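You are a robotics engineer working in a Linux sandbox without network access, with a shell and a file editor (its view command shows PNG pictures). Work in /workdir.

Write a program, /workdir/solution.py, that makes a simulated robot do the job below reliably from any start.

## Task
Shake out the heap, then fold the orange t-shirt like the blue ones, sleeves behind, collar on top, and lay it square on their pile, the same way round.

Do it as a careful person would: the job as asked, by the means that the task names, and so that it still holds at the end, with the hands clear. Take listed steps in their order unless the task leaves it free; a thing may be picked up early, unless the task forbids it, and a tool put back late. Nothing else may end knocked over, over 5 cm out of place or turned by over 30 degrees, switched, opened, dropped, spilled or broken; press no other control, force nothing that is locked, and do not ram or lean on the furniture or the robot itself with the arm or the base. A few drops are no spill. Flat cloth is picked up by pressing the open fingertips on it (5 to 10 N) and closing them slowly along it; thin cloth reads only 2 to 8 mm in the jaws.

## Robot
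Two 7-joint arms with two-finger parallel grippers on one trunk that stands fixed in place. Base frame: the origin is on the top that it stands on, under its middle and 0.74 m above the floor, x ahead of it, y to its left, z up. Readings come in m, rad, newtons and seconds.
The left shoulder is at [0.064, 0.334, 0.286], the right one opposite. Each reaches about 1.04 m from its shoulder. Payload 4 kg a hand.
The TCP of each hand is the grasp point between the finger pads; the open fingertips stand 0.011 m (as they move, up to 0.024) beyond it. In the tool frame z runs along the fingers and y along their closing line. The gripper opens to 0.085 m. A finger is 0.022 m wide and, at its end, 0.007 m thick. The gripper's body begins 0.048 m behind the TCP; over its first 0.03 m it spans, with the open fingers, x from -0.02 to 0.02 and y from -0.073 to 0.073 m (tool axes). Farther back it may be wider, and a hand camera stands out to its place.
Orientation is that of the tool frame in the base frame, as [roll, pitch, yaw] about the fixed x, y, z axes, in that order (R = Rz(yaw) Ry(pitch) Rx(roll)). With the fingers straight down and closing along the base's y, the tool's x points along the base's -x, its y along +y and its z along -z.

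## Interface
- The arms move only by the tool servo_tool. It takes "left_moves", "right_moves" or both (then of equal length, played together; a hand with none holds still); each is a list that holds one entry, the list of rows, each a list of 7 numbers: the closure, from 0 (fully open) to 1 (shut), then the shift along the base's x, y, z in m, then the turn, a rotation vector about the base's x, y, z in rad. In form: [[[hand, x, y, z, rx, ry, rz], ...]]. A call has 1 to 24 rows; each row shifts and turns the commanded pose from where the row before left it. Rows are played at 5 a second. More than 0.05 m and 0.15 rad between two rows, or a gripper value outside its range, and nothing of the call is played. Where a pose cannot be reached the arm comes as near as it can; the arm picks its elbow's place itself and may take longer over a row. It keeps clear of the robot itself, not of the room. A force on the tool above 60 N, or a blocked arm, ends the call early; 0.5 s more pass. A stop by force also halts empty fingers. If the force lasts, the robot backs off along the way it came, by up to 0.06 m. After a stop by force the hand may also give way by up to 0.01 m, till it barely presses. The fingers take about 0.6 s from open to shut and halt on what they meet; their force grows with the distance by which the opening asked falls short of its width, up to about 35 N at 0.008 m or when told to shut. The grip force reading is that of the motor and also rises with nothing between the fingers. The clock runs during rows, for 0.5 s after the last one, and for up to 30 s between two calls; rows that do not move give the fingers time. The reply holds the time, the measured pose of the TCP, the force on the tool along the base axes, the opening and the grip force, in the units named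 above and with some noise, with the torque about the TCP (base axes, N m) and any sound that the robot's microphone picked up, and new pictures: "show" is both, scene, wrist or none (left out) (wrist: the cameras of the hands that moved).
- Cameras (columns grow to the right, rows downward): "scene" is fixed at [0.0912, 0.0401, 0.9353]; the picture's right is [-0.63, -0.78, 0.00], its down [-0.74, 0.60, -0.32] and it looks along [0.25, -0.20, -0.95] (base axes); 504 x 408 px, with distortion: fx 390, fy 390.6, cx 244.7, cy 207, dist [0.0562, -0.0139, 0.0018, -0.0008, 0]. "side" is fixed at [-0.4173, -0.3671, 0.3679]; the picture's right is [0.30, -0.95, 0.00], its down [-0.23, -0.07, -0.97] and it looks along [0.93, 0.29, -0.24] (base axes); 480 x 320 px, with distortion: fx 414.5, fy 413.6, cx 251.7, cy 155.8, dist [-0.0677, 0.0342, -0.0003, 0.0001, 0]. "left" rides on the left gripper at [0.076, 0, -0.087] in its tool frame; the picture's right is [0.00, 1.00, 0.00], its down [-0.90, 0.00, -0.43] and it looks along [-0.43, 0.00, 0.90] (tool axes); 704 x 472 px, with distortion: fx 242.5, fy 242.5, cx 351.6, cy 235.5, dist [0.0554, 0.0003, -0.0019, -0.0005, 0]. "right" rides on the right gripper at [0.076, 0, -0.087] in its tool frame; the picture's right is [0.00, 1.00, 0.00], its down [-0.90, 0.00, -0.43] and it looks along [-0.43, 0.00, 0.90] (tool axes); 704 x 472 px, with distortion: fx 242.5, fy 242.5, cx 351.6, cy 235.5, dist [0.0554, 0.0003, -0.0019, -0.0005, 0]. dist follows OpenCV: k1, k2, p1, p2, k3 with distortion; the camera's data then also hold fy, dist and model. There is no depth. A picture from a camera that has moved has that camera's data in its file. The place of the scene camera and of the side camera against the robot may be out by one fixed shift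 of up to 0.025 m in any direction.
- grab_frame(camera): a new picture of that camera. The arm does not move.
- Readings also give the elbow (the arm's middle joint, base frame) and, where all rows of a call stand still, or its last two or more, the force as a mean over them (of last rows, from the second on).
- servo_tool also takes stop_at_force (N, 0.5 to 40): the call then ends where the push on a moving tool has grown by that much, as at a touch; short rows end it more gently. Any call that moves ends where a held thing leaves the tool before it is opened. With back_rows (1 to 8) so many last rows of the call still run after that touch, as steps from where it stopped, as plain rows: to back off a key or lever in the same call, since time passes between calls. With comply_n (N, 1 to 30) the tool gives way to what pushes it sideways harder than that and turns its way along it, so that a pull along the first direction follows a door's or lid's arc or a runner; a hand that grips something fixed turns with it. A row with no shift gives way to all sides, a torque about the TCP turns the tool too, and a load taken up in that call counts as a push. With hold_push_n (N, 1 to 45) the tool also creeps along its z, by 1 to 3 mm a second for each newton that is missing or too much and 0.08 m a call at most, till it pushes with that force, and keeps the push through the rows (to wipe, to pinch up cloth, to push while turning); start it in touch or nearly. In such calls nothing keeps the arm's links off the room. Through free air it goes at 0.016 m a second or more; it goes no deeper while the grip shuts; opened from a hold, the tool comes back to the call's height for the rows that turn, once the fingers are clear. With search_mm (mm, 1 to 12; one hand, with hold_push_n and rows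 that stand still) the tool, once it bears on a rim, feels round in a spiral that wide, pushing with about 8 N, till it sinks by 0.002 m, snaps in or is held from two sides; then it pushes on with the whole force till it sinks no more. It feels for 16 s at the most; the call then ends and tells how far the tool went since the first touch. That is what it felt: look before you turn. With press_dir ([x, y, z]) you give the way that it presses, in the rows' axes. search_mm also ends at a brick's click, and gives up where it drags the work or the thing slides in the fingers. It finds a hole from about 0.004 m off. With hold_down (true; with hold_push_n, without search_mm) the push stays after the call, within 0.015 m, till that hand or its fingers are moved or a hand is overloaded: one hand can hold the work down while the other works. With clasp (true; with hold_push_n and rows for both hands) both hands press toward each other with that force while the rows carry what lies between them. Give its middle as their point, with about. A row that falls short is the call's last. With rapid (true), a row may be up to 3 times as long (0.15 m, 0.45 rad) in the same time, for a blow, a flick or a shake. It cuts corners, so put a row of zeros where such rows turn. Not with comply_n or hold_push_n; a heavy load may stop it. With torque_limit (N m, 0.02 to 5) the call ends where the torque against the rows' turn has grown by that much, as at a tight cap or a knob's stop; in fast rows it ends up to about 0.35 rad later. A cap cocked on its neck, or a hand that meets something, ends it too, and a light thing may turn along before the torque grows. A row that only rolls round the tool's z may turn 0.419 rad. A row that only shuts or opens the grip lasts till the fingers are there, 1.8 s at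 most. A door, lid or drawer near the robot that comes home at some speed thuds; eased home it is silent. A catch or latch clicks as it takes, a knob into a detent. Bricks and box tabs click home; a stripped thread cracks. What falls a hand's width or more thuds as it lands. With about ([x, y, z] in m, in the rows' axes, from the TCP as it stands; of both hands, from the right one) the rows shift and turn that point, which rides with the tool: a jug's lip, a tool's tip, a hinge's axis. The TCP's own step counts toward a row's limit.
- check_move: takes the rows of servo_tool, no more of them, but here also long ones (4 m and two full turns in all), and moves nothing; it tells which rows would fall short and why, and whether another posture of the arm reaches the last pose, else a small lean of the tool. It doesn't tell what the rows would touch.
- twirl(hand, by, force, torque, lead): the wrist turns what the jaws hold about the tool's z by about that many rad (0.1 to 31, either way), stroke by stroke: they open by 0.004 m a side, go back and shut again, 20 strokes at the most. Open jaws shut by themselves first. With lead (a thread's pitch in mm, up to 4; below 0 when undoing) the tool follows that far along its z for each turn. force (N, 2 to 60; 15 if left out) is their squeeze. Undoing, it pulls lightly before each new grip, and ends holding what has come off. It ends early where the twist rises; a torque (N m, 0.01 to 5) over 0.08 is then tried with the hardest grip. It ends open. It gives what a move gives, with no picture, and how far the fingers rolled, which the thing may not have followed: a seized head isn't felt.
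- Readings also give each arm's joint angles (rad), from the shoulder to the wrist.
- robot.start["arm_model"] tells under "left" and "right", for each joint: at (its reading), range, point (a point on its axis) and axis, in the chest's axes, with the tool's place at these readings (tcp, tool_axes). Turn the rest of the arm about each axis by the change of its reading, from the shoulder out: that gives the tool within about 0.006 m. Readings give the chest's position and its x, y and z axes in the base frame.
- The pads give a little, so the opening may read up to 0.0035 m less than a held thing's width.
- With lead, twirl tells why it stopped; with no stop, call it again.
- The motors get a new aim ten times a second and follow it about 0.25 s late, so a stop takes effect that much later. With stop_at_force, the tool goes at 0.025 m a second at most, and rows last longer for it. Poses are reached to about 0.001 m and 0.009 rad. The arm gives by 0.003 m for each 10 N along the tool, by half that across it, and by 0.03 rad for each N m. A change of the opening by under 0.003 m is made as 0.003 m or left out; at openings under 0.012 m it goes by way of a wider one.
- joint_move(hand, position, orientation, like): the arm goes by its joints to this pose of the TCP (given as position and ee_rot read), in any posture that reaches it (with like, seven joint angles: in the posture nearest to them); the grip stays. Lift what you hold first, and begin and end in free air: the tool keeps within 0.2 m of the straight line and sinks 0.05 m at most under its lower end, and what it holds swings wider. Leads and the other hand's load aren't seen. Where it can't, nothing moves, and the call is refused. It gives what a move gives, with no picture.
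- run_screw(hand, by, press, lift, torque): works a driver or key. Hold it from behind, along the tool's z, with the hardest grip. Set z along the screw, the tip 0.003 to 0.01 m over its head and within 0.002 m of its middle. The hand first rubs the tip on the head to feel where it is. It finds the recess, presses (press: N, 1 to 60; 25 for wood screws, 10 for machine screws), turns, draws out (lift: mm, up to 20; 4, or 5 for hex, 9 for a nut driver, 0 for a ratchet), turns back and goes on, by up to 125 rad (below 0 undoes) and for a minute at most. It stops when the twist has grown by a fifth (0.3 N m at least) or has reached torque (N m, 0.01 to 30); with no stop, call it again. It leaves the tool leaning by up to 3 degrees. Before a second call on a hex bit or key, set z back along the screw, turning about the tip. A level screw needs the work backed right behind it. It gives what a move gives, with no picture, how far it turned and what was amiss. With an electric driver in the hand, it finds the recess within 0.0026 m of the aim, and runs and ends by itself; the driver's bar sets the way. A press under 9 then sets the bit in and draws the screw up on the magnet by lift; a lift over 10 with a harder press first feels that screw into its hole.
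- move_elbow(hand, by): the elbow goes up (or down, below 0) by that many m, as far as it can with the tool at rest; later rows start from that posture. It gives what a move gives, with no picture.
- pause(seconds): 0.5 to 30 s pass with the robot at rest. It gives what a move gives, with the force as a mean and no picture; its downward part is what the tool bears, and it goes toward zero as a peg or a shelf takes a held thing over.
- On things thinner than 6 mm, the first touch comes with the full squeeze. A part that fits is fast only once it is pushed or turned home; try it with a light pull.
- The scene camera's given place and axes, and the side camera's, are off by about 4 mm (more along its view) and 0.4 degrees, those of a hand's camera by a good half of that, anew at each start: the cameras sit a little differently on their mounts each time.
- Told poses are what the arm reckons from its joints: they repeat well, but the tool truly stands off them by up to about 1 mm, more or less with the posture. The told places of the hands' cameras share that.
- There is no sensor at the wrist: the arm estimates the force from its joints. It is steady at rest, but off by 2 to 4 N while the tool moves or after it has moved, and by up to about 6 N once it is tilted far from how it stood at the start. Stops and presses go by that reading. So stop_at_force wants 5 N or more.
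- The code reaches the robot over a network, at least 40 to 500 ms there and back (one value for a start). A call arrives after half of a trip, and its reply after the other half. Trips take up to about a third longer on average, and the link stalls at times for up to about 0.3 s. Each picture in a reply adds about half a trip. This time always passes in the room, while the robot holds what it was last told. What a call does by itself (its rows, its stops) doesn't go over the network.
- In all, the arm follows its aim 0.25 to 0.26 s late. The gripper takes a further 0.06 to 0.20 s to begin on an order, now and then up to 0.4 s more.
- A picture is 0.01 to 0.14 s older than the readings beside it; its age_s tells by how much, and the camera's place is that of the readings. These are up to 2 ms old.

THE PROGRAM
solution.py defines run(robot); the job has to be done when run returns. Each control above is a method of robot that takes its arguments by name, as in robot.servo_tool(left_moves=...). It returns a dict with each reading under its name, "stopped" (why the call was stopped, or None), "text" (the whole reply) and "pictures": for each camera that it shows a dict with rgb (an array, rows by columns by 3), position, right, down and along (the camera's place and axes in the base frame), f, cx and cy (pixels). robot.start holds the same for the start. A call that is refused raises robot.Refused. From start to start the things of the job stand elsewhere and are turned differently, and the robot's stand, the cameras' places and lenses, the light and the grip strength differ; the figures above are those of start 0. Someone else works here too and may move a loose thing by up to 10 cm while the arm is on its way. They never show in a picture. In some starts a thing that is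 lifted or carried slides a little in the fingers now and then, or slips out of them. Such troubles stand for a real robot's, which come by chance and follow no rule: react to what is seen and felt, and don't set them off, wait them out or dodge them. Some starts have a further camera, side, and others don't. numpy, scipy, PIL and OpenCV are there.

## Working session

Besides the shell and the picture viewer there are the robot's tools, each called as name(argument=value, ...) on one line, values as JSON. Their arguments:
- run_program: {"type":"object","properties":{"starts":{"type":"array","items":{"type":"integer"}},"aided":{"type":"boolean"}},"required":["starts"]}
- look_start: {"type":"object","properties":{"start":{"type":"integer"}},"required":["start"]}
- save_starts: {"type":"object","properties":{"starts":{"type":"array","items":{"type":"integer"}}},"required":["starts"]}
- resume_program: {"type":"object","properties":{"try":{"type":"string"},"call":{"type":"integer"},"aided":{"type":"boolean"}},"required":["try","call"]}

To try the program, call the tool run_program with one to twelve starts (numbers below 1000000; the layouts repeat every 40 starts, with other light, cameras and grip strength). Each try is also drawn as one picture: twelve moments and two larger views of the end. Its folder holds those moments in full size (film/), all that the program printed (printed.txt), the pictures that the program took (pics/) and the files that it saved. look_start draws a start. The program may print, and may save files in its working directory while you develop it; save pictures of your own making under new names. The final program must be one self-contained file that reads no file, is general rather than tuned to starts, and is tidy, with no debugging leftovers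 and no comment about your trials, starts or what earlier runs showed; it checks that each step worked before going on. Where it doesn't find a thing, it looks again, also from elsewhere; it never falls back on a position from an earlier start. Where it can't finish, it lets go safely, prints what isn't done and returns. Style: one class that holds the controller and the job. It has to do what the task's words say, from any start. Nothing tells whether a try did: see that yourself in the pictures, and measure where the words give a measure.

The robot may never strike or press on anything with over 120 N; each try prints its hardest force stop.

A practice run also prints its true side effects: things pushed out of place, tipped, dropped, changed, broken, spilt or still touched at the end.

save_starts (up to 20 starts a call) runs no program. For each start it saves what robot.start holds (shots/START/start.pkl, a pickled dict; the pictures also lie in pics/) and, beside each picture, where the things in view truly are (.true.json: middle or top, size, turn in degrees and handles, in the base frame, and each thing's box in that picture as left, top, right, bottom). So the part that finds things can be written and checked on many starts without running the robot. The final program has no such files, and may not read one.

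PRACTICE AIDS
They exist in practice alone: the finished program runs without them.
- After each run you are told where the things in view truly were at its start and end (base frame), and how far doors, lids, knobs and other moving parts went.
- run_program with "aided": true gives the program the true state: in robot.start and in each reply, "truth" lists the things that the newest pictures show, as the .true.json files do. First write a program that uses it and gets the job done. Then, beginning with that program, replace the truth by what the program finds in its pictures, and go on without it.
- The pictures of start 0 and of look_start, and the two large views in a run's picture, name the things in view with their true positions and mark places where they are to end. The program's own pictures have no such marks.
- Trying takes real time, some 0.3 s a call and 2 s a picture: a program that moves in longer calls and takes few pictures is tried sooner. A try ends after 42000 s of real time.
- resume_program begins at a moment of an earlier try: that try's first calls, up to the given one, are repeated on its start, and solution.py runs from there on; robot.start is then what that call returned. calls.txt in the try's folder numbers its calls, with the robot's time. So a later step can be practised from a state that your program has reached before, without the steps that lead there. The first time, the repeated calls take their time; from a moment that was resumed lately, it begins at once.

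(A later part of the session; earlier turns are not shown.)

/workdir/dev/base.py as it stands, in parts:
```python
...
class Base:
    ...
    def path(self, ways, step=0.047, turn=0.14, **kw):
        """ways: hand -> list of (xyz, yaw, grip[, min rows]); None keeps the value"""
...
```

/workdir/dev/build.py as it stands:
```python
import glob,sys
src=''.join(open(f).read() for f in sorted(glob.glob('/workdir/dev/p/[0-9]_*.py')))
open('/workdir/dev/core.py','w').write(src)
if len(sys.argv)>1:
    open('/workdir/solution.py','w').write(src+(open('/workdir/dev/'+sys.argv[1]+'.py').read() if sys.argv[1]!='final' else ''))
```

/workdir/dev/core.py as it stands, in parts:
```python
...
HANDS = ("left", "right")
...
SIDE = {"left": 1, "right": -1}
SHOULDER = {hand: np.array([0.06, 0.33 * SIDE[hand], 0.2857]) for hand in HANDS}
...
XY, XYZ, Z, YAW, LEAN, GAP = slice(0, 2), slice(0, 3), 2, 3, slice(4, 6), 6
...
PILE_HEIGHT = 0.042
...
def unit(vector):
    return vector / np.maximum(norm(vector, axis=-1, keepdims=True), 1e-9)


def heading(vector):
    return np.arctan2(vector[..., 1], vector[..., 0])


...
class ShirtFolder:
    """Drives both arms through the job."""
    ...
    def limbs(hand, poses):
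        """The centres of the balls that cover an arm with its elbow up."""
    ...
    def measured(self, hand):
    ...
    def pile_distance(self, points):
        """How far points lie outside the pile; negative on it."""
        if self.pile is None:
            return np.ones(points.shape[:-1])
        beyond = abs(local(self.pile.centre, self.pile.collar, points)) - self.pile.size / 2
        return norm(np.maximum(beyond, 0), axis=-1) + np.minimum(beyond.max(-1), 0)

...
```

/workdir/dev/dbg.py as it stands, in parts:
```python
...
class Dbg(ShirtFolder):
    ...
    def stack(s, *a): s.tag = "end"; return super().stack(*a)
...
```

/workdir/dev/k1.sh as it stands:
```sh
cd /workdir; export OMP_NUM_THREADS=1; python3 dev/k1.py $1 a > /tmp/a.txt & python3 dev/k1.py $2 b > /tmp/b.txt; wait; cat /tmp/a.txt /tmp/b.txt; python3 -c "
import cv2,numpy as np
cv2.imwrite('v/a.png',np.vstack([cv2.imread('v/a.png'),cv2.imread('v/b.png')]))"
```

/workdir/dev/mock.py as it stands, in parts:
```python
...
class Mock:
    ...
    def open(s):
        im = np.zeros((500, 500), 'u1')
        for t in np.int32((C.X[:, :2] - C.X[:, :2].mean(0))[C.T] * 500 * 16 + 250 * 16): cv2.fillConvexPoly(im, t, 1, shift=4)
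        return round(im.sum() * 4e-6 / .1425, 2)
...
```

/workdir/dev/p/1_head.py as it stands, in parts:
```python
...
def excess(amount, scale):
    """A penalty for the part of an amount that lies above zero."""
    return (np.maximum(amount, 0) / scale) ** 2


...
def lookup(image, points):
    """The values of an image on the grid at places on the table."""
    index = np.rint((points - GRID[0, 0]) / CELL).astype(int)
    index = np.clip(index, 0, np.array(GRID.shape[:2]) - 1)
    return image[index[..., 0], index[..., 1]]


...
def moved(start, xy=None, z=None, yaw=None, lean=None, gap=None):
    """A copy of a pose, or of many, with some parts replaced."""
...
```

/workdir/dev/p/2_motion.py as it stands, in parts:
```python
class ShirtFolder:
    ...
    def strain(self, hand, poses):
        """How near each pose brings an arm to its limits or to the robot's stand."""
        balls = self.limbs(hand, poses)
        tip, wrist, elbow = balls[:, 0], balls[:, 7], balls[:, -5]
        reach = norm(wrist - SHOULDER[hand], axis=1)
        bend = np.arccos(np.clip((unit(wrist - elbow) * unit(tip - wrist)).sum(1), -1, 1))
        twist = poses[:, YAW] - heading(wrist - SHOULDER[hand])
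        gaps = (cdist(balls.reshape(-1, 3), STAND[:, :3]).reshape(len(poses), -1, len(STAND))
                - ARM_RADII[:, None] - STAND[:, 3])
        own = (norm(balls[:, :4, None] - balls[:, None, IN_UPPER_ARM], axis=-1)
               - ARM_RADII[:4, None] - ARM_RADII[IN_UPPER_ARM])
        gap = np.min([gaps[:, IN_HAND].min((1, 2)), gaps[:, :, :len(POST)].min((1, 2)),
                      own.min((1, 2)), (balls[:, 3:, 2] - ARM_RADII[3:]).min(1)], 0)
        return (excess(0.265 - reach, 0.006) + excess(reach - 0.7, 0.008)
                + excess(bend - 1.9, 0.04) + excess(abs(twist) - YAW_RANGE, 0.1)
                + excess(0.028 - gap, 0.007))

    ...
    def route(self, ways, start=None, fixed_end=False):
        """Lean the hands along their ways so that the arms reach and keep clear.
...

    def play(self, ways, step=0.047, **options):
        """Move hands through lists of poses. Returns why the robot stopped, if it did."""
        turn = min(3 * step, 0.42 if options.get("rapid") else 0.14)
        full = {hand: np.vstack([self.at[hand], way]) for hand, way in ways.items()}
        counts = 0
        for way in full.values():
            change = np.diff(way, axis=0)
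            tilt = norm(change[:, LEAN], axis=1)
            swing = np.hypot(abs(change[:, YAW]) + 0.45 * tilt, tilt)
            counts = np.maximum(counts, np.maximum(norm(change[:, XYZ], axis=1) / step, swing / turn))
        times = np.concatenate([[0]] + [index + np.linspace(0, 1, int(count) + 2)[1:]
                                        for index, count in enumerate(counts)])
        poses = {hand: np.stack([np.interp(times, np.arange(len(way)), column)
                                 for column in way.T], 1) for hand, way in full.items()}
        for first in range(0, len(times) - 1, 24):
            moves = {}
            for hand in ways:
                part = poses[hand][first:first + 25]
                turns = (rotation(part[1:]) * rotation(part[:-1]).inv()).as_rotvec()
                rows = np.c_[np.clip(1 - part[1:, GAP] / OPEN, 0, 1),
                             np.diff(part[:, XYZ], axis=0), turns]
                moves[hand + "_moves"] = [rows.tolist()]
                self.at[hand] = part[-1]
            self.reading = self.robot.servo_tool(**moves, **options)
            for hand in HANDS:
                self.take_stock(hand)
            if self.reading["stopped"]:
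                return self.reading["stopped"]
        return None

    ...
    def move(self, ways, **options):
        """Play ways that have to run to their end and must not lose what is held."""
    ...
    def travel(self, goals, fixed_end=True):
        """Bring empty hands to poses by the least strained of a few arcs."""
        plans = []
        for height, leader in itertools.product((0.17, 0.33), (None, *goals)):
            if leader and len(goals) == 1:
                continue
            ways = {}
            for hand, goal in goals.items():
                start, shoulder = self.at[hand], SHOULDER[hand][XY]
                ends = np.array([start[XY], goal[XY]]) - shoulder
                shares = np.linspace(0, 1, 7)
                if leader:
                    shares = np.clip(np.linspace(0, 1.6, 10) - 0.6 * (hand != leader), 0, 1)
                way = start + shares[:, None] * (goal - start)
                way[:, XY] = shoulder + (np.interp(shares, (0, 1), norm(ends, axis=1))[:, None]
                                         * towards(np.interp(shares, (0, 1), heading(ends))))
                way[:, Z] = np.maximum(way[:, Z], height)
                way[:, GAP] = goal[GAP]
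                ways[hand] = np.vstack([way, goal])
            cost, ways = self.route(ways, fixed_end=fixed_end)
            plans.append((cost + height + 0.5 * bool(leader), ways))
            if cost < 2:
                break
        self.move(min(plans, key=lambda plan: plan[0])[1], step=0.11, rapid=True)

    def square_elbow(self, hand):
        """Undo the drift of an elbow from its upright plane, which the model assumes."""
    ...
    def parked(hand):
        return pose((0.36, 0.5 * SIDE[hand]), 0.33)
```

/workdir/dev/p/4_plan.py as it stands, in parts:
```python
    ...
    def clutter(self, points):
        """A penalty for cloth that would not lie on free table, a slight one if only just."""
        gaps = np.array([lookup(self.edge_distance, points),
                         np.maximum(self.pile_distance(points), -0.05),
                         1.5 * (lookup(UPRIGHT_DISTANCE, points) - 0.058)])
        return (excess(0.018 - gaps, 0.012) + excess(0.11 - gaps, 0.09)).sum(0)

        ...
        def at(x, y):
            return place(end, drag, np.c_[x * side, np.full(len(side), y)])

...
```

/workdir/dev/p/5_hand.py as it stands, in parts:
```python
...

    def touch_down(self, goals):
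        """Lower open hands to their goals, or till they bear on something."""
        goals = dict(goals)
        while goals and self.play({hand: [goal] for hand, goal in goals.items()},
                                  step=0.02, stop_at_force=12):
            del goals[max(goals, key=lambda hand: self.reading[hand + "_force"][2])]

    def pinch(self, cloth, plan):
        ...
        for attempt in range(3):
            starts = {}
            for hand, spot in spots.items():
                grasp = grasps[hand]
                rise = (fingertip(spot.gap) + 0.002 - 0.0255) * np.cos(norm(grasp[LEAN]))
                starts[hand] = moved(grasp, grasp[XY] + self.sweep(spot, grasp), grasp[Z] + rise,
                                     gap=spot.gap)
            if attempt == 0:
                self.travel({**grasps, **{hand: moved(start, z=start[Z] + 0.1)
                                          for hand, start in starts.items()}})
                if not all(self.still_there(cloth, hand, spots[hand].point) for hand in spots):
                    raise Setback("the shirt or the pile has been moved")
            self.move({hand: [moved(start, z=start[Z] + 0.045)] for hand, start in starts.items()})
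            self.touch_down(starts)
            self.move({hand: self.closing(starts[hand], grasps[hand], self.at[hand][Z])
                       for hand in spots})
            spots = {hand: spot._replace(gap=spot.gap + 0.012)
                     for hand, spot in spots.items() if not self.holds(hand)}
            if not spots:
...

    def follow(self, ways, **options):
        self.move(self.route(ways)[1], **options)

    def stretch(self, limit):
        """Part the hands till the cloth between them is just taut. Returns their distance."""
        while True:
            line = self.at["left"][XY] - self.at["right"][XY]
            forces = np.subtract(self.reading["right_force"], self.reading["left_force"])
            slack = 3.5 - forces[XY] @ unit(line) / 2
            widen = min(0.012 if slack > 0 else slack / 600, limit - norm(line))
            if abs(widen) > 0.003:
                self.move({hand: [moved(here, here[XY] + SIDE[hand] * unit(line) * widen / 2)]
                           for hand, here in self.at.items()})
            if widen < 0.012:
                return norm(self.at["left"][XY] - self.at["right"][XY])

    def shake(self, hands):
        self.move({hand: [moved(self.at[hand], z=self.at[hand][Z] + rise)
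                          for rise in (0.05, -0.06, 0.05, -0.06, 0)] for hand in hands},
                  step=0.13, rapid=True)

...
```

View /workdir/v/a.png

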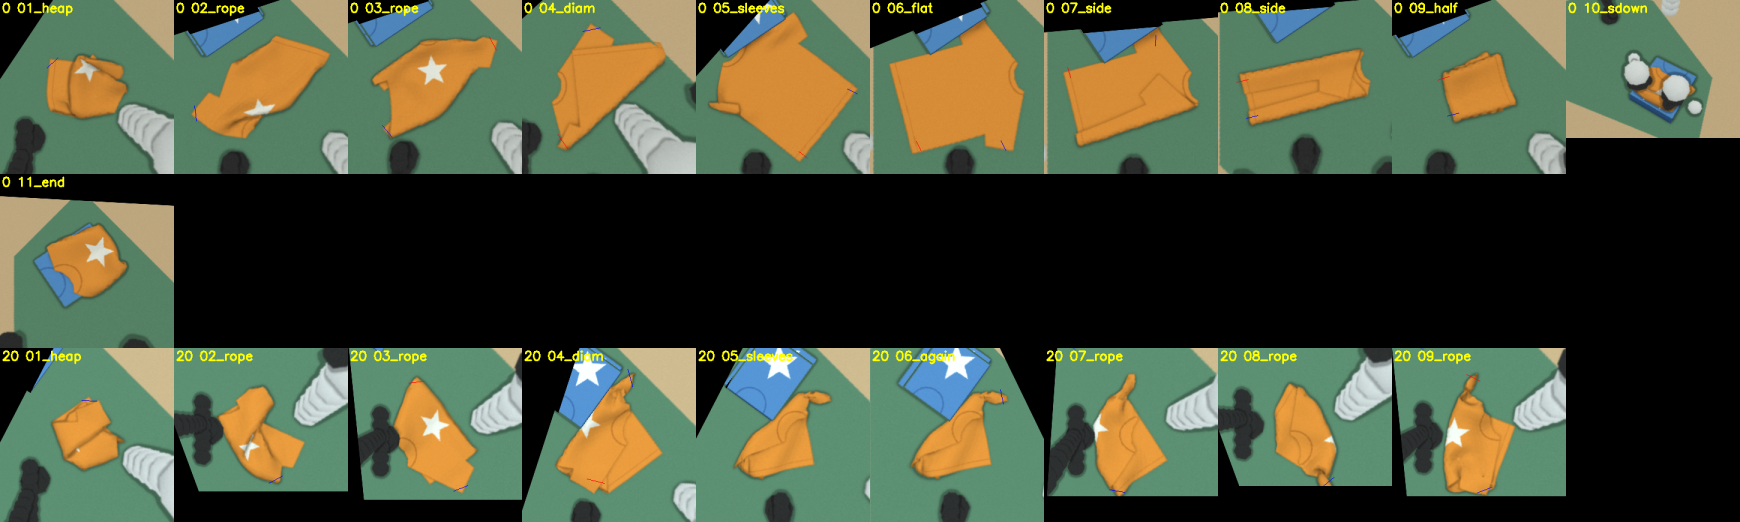

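```bash
cd /workdir; cat > /tmp/sw.py <<'E'
import sys,glob,pickle; sys.path.insert(0,'/workdir/dev')
from core import *
f=ShirtFolder.__new__(ShirtFolder)
def sw(h,r):
    f.reading=r; p=f.measured(h); b=f.limbs(h,p); w=b[7]; ray=unit(w-SHOULDER[h]); e=np.array(r[h+'_elbow'])-SHOULDER[h]; e-=ray*(e@ray); up=unit([0,0,1]-ray*ray[2])
    arm=heading(w-SHOULDER[h])
    return np.arctan2(e@np.cross(up,ray),e@up), p[YAW]-arm, arm, norm(np.array(r[h+'_elbow'])-b[-5]), p, norm((w-SHOULDER[h])[:2])
for d in ['008_start72','008_start392']:
    H=pickle.load(open(f'/workdir/runs/{d}/hist.pkl','rb'))
    for h in HANDS:
        last=None
        for rows,kw,r in H:
            s=sw(h,r)
            if last is not None and abs(s[0]-last[0])>.12: print(d[-3:],h[0],f"t{r['t']:.0f} swivel {last[0]:.2f}->{s[0]:.2f} twist {last[1]:.2f}->{s[1]:.2f} arm {last[2]:.2f}->{s[2]:.2f} off {s[3]:.3f} q3 {r[h+'_joint angles'][2]:.2f} r {s[5]:.2f} z {s[4][2]:.2f}")
            last=s
E
python3 /tmp/sw.py; grep -l move_elbow dev/*.py; cat dev/kin.py
```

```text
t72 l t39 swivel 0.02->0.16 twist -0.52->0.52 arm 0.51->-0.52 off 0.041 q3 -0.39 r 0.41 z 0.30
t72 l t41 swivel 0.16->0.54 twist 0.52->-1.37 arm -0.52->-0.71 off 0.151 q3 -0.89 r 0.41 z 0.13
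t72 l t47 swivel 0.50->-0.24 twist -1.36->-1.06 arm -0.71->-0.97 off 0.065 q3 -1.15 r 0.28 z 0.35
t72 l t52 swivel -0.17->0.57 twist -1.06->-1.56 arm -0.97->-0.47 off 0.146 q3 -0.70 r 0.51 z 0.03
t72 l t58 swivel 0.57->0.08 twist -1.55->-0.52 arm -0.48->0.51 off 0.021 q3 -0.39 r 0.35 z 0.33
t72 l t65 swivel 0.08->0.32 twist -0.52->0.62 arm 0.52->-1.13 off 0.094 q3 -0.62 r 0.39 z 0.13
t72 l t71 swivel 0.28->-0.10 twist 0.62->-0.22 arm -1.12->-0.98 off 0.027 q3 -0.82 r 0.28 z 0.38
t72 l t76 swivel -0.10->0.44 twist -0.23->-0.74 arm -0.97->-0.46 off 0.107 q3 -0.53 r 0.54 z 0.03
t72 l t82 swivel 0.44->0.06 twist -0.74->-0.51 arm -0.45->0.51 off 0.015 q3 -0.26 r 0.34 z 0.33
t72 l t86 swivel 0.06->0.41 twist -0.51->0.15 arm 0.51->-0.94 off 0.114 q3 -0.69 r 0.43 z 0.13
t72 l t94 swivel 0.39->0.61 twist 0.15->-0.32 arm -0.95->-0.52 off 0.049 q3 -0.65 r 0.53 z 0.48
t72 l t99 swivel 0.61->0.26 twist -0.32->0.23 arm -0.52->-1.07 off 0.081 q3 -0.43 r 0.30 z 0.03
t72 l t104 swivel 0.32->0.02 twist 0.23->-0.52 arm -1.07->0.52 off 0.006 q3 -0.03 r 0.35 z 0.33
t72 l t110 swivel 0.02->0.49 twist -0.51->1.17 arm 0.52->-1.37 off 0.105 q3 -0.61 r 0.57 z 0.13
t72 l t117 swivel 0.46->0.32 twist 1.16->0.99 arm -1.36->-1.19 off 0.096 q3 -0.45 r 0.40 z 0.04
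t72 l t123 swivel 0.44->1.39 twist 0.96->-0.52 arm -1.16->0.52 off 0.341 q3 -2.00 r 0.35 z 0.33
t72 l t133 swivel 1.39->0.21 twist -0.52->0.35 arm 0.52->-0.55 off 0.051 q3 -0.28 r 0.53 z 0.13
t72 l t146 swivel 0.12->-0.03 twist 0.78->-0.52 arm -0.99->0.52 off 0.007 q3 0.39 r 0.34 z 0.33
t72 l t155 swivel -0.03->-0.74 twist -0.52->2.52 arm 0.52->-1.16 off 0.224 q3 -1.78 r 0.31 z 0.13
t72 l t162 swivel -0.72->-0.89 twist 2.47->1.95 arm -1.11->-0.60 off 0.112 q3 -2.22 r 0.68 z 0.05
t72 l t170 swivel -0.91->-0.18 twist 1.94->-0.52 arm -0.59->0.52 off 0.048 q3 -2.39 r 0.35 z 0.33
t72 l t184 swivel -0.18->-0.46 twist -0.52->1.96 arm 0.52->-0.61 off 0.069 q3 0.57 r 0.65 z 0.13
t72 l t200 swivel -0.42->-0.09 twist 1.53->1.34 arm 0.05->0.24 off 0.027 q3 0.29 r 0.25 z 0.09
t72 r t25 swivel -0.22->-0.03 twist -0.54->-0.40 arm 0.54->0.44 off 0.009 q3 -0.02 r 0.46 z 0.13
t72 r t65 swivel -0.04->0.08 twist -0.54->-1.14 arm 0.54->0.08 off 0.024 q3 0.23 r 0.40 z 0.13
t72 r t71 swivel 0.08->-0.20 twist -1.15->-1.84 arm 0.09->0.11 off 0.057 q3 0.18 r 0.16 z 0.38
t72 r t76 swivel -0.20->0.15 twist -1.83->-1.78 arm 0.10->0.05 off 0.040 q3 0.25 r 0.48 z 0.03
t72 r t82 swivel 0.16->-0.12 twist -1.77->-0.52 arm 0.04->0.52 off 0.022 q3 -0.19 r 0.45 z 0.42
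t72 r t117 swivel -0.00->0.17 twist -0.23->-0.81 arm 0.03->0.60 off 0.042 q3 0.25 r 0.52 z 0.04
t72 r t139 swivel -0.01->-0.14 twist -1.39->-1.25 arm 1.19->1.05 off 0.043 q3 -0.22 r 0.26 z 0.04
t72 r t155 swivel -0.21->-0.08 twist -0.49->-2.72 arm 0.49->1.01 off 0.025 q3 -0.40 r 0.22 z 0.13
t72 r t170 swivel -0.14->-0.28 twist -1.77->-0.45 arm 0.06->0.46 off 0.053 q3 -0.55 r 0.43 z 0.42
t72 r t184 swivel -0.28->0.15 twist -0.45->-1.88 arm 0.46->0.10 off 0.039 q3 0.30 r 0.46 z 0.13
t72 r t200 swivel 0.14->0.29 twist -2.29->-2.73 arm 0.72->1.17 off 0.075 q3 0.45 r 0.50 z 0.09
t72 r t208 swivel 0.29->-0.33 twist -2.77->0.52 arm 1.21->-0.52 off 0.086 q3 1.74 r 0.35 z 0.33
392 l t36 swivel 0.01->0.17 twist -0.51->0.52 arm 0.52->-0.52 off 0.043 q3 -0.42 r 0.42 z 0.30
392 l t38 swivel 0.17->0.49 twist 0.52->-1.30 arm -0.52->-0.69 off 0.139 q3 -0.84 r 0.41 z 0.13
392 l t45 swivel 0.45->-0.21 twist -1.30->-0.99 arm -0.68->-0.96 off 0.059 q3 -1.06 r 0.28 z 0.35
392 l t51 swivel -0.17->0.51 twist -0.98->-1.47 arm -0.96->-0.47 off 0.131 q3 -0.63 r 0.50 z 0.03
392 l t57 swivel 0.54->0.06 twist -1.48->-0.51 arm -0.47->0.51 off 0.016 q3 -0.30 r 0.34 z 0.33
392 l t64 swivel 0.06->0.33 twist -0.51->0.64 arm 0.51->-1.13 off 0.095 q3 -0.62 r 0.39 z 0.13
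392 l t71 swivel 0.29->-0.10 twist 0.66->-0.19 arm -1.13->-0.97 off 0.027 q3 -0.79 r 0.28 z 0.38
392 l t76 swivel -0.08->0.41 twist -0.19->-0.71 arm -0.97->-0.45 off 0.101 q3 -0.50 r 0.54 z 0.03
392 l t82 swivel 0.44->0.05 twist -0.71->-0.51 arm -0.45->0.51 off 0.014 q3 -0.25 r 0.34 z 0.33
392 l t88 swivel 0.05->0.40 twist -0.51->0.39 arm 0.52->-1.00 off 0.112 q3 -0.69 r 0.42 z 0.13
392 l t94 swivel 0.38->-0.14 twist 0.41->0.35 arm -1.01->-1.11 off 0.032 q3 -0.83 r 0.27 z 0.48
392 l t98 swivel -0.14->0.51 twist 0.35->-0.27 arm -1.11->-0.48 off 0.099 q3 -0.55 r 0.61 z 0.03
392 l t104 swivel 0.52->0.08 twist -0.26->-0.52 arm -0.49->0.52 off 0.022 q3 -0.41 r 0.35 z 0.33
392 r t22 swivel -0.21->-0.02 twist -0.54->-0.43 arm 0.54->0.44 off 0.006 q3 -0.00 r 0.45 z 0.13
392 r t64 swivel -0.05->0.08 twist -0.53->-1.02 arm 0.54->0.07 off 0.024 q3 0.23 r 0.40 z 0.13
392 r t71 swivel 0.07->-0.17 twist -1.00->-1.71 arm 0.06->0.09 off 0.048 q3 0.15 r 0.16 z 0.38
392 r t76 swivel -0.15->0.12 twist -1.73->-1.66 arm 0.11->0.04 off 0.033 q3 0.21 r 0.48 z 0.03
392 r t82 swivel 0.13->-0.11 twist -1.66->-0.51 arm 0.03->0.51 off 0.021 q3 -0.18 r 0.45 z 0.42
392 r t94 swivel -0.05->0.50 twist 0.69->-0.31 arm 0.10->0.95 off 0.125 q3 -0.39 r 0.16 z 0.48
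392 r t98 swivel 0.50->-0.17 twist -0.31->0.48 arm 0.95->0.16 off 0.043 q3 -0.20 r 0.52 z 0.03
import numpy as np, pickle
from scipy.spatial.transform import Rotation as Rot
M = pickle.load(open('/workdir/shots/0/start.pkl', 'rb'))['arm_model']
CH = np.array([0, 0, .2857])
def rod(a, t):
    K = np.array([[0, -a[2], a[1]], [a[2], 0, -a[0]], [-a[1], a[0], 0]]); return np.eye(3) + np.sin(t) * K + (1 - np.cos(t)) * K @ K
class Arm:
    def __init__(s, h):
        m = M[h]; s.at = np.array(m['at']); s.lim = np.array(m['range']); s.P = np.array(m['point']) + CH; s.A = np.array(m['axis']); s.A /= np.linalg.norm(s.A, axis=1)[:, None]
        s.tcp = np.array(m['tcp']) + CH; s.R0 = Rot.from_matrix(np.array(m['tool_axes']).T).as_matrix(); s.q = s.at.copy()
    def fk(s, q):
        R = np.eye(3); t = np.zeros(3); P = []; A = []
        for i in range(7):
            p = R @ s.P[i] + t; a = R @ s.A[i]; P.append(p); A.append(a)
            r = rod(a, q[i] - s.at[i]); R = r @ R; t = r @ (t - p) + p
        return R @ s.tcp + t, R @ s.R0, np.array(P), np.array(A)
    def ik(s, p, R, n=8, W=np.ones(7)):
        q = s.q.copy()
        for it in range(n):
            x, Rx, P, A = s.fk(q)
            e = np.r_[p - x, .3 * Rot.from_matrix(R @ Rx.T).as_rotvec()]
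            if np.abs(e).max() < 2e-4: break
            J = np.r_[np.cross(A, x - P).T, .3 * A.T] * W; dq = np.zeros(7); free = np.ones(7, bool)
            for k in range(3):
                Jf = J * free; d = W * (Jf.T @ np.linalg.solve(Jf @ Jf.T + 2e-4 * np.eye(6), e))
                bad = free & (((q >= s.lim[:, 1] - 1e-6) & (d > 0)) | ((q <= s.lim[:, 0] + 1e-6) & (d < 0)))
                if not bad.any(): break
                free &= ~bad
            q = np.clip(q + d / max(1, np.abs(d).max() / .25), *s.lim.T)
        s.q = q; return s.fk(q)
if __name__ == '__main__':
    np.set_printoptions(precision=2, suppress=True, linewidth=200)
    H = pickle.load(open('/workdir/runs/005_start32/hist.pkl', 'rb'))
    for h in ('left', 'right'):
        a = Arm(h); a.q = np.array(H[0][2][h + '_joint angles']); p, R = a.fk(a.q)[:2]
        for rows, kw, r in H[1:]:
            for row in rows.get(h, []):
                for k in range(2):
                    p = p + np.array(row[1:4]) / 2; R = Rot.from_rotvec(np.array(row[4:]) / 2).as_matrix() @ R; a.ik(p, R)
            if h in rows and len(rows[h]) > 6: print(h, a.q, np.array(r[h + '_joint angles']), np.array(r[h + '_position']) - p)
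```

```bash
cd /workdir; python3 - <<'E'
def sub(p,a,b):
    p='/workdir/dev/p/'+p; s=open(p).read(); assert a in s,(p,a); open(p,'w').write(s.replace(a,b))
sub('2_motion.py','''        twist = poses[:, YAW] - heading(wrist - SHOULDER[hand])
''','''        arm = wrist[:, XY] - SHOULDER[hand][XY]
        twist = poses[:, YAW] - heading(arm)
''')
sub('2_motion.py','''                + excess(0.028 - gap, 0.007))''','''                + excess(0.17 - norm(arm, axis=1), 0.02) + excess(abs(heading(arm)) - 1.7, 0.1)
                + excess(0.028 - gap, 0.007))''')
sub('4_plan.py','''        gaps = np.array([lookup(self.edge_distance, points),
''','''        gaps = np.array([lookup(self.edge_distance, points), points[..., 0] + 0.04,
''')
sub('5_hand.py','''                self.travel({**grasps, **{hand: moved(start, z=start[Z] + 0.1)
                                          for hand, start in starts.items()}})
                if not all''','''                self.approach(starts)
                if not all''')
sub('5_hand.py','''    def touch_down(self, goals):''','''    def approach(self, goals):
        """Bring hands over their goals, squaring the elbows while the hands are still apart."""
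        poses = {hand: self.parked(hand) for hand in HANDS}
        for hand, goal in goals.items():
            aside = (0, 0.05 * SIDE[hand] * (len(goals) - 1))
            poses[hand] = moved(goal, goal[XY] + aside, 0.19)
        self.travel(poses, fixed_end=False)
        for hand in goals:
            self.square_elbow(hand)
        self.move({hand: [moved(goal, z=goal[Z] + 0.1)] for hand, goal in goals.items()})

    def touch_down(self, goals):''')
sub('5_hand.py','''        self.move(self.route(ways)[1], **options)
''','''        """Take what the hands hold along their ways, and over the pile where they cross it."""
        ways = self.route(ways)[1]
        for hand, way in ways.items():
            before = np.vstack([self.at[hand], way[:-1]])
            after = np.vstack([way[1:], way[-1]])
            for other in (before, after):
                for share in np.linspace(0, 1, 9)[:-1]:
                    between = way + share * (other - way)
                    floor = np.interp(self.pile_distance(between[:, XY]), (0.03, 0.065),
                                      (PILE_HEIGHT + 0.032, 0))
                    way[:, Z] += np.maximum(floor - between[:, Z], 0) * (share <= 0.5)
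        self.move(ways, **options)
''')
E
python3 - <<'E'
p='/workdir/dev/p/5_hand.py'; s=open(p).read()
a=s.index("    def follow("); b=s.index("    def stretch(")
s=s[:a]+'''    def follow(self, ways, **options):
        """Take what the hands hold along their ways, and over the pile where they cross it."""
        ways = self.rows_along(self.route(ways)[1], **options)
        for way in ways.values():
            floor = np.interp(self.pile_distance(way[:, XY]), (0.03, 0.065), (PILE_HEIGHT + 0.032, 0))
            way[:, Z] = np.maximum(way[:, Z], floor)
        self.move({hand: way[1:] for hand, way in ways.items()})

'''+s[b:]
open(p,'w').write(s)
p='/workdir/dev/p/2_motion.py'; s=open(p).read()
a=s.index("    def play("); b=s.index("            moves = {}")
s=s[:a]+'''    def rows_along(self, ways, step=0.047):
        """The poses from the present ones through the ways, no more than a row apart."""
        turn = 0.42 if step > 0.05 else 0.14
        full = {hand: np.vstack([self.at[hand], way]) for hand, way in ways.items()}
        counts = 0
        for way in full.values():
            change = np.diff(way, axis=0)
            tilt = norm(change[:, LEAN], axis=1)
            swing = np.hypot(abs(change[:, YAW]) + 0.45 * tilt, tilt)
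            counts = np.maximum(counts, np.maximum(norm(change[:, XYZ], axis=1) / step, swing / turn))
        times = np.concatenate([[0]] + [index + np.linspace(0, 1, int(count) + 2)[1:]
                                        for index, count in enumerate(counts)])
        return {hand: np.stack([np.interp(times, np.arange(len(way)), column)
                                for column in way.T], 1) for hand, way in full.items()}

    def play(self, ways, step=0.047, **options):
        """Move hands through lists of poses. Returns why the robot stopped, if it did."""
        poses = self.rows_along(ways, step)
        if step > 0.05:
            options["rapid"] = True
        for first in range(0, len(next(iter(poses.values()))) - 1, 24):
'''+s[b:]
s=s.replace("step=0.11, rapid=True","step=0.11")
open(p,'w').write(s)
p='/workdir/dev/p/5_hand.py'; s=open(p).read()
s=s.replace('''for hand in hands},
                  step=0.13, rapid=True)''','''for hand in hands},
                  step=0.13)''')
open(p,'w').write(s)
E
python3 dev/build.py; bash dev/k1.sh 0,3,6,12,15,18,20,29 1,13,25,32,34,36,39,19
```

```text
 0 rope  0.0 ends   0.8 sl   0.7   1.2   1.2   0.7 hem   9.7   8.4   8.4   9.7 th  -60 side   6.1(0.36)   1.3(0.24) half   2.8(0.36) stack   1.1(0.12) 16s
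 3 rope  0.3 ends   1.8 sl   3.6   1.7   3.3   6.5 hem  20.7  20.7  20.7  19.1 th  -75 side   9.0(0.36)   1.0(0.00) half   2.4(0.24) stack   3.6(0.12) 16s
 6 rope  0.2 ends   1.3 sl   1.7   2.9   3.0   1.8 hem  18.3  13.9  13.2  18.3 th   75 side   0.7(0.00)  13.6(0.36) half   1.7(0.12) stack   0.7(0.12) 16s
12 rope  0.4 ends   1.3 sl   1.9   4.1   4.1   2.1 hem  16.2  18.3  18.3  16.2 th  -38 side   1.8(0.36)   0.7(0.00) half  10.3(0.36) stack   8.3(0.24) 14s
15 rope  0.6 ends   2.8 sl   3.2   2.1   3.1   5.0 hem  16.3  16.3  16.3  17.0 th  -75 side   9.0(0.36)   9.7(0.00) half   2.4(0.24) stack   2.4(0.12) 12s
18 rope  0.2 ends   1.5 sl   2.0   3.0   3.2   2.2 hem  21.7  19.3  19.3  21.7 th   75 side   0.7(0.00)  13.6(0.36) half   1.7(0.12) stack   1.0(0.12) 17s
20 rope  0.6 ends   2.1 sl   4.3   2.5   4.2   7.1 hem  26.7  26.7  26.7  18.0 th  -83 side  17.0(0.24)   1.7(0.00) half   3.5(0.12) stack   1.6(0.12) 13s
29 rope  1.2 ends   7.1 sl   7.9   3.6   4.6   6.5 hem  32.9  37.6  37.6  37.6 th  -75 side  12.7(0.36)  14.9(0.00) half   2.4(0.24) stack   2.2(0.24) 13s
 1 rope  0.0 ends   0.6 sl   0.9   1.2   1.1   0.9 hem   4.5   4.1   4.1   4.1 th  -68 side   5.8(0.36)   7.1(0.12) half   1.4(0.24) stack   0.8(0.12) 20s
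13 rope  0.0 ends   0.3 sl   0.7   0.5   0.4   0.6 hem   3.4   3.3   3.3   3.2 th   52 side   2.9(0.24)   2.8(0.36) half   3.0(0.36) stack   1.0(0.12) 16s
25 rope  0.0 ends   0.3 sl   0.9   0.4   0.4   0.8 hem   3.1   2.9   2.9   2.9 th   60 side   2.7(0.24)   4.1(0.36) half   2.7(0.36) stack   0.8(0.12) 15s
32 rope  0.0 ends   0.3 sl   0.5   0.5   0.5   0.5 hem   1.8   1.9   1.9   1.8 th  -23 side   0.1(0.00)   0.2(0.00) half  11.6(0.24) stack   0.4(0.12) 19s
34 rope  0.0 ends   0.2 sl   0.5   0.3   0.3   0.5 hem   1.5   1.5   1.5   1.5 th   60 side   0.6(0.00)   2.3(0.24) half   1.8(0.24) stack  14.9(0.12) 18s
36 rope  0.3 ends   1.3 sl   2.0   3.9   4.1   2.2 hem  16.6  16.3  16.3  16.6 th  -38 side   1.8(0.36)   0.7(0.00) half  10.3(0.36) stack   8.3(0.24) 13s
39 rope  0.4 ends   2.7 sl   2.3   2.4   2.9   2.8 hem   8.4   9.0   9.0   8.4 th  -68 side   8.1(0.36)   0.8(0.12) half   2.0(0.24) stack   0.7(0.12) 12s
19 rope  0.3 ends   1.8 sl   3.6   1.7   3.3   5.7 hem  19.6  19.6  19.6  16.3 th  -83 side  17.0(0.24)   0.6(0.00) half   3.5(0.12) stack   3.0(0.12) 13s
```

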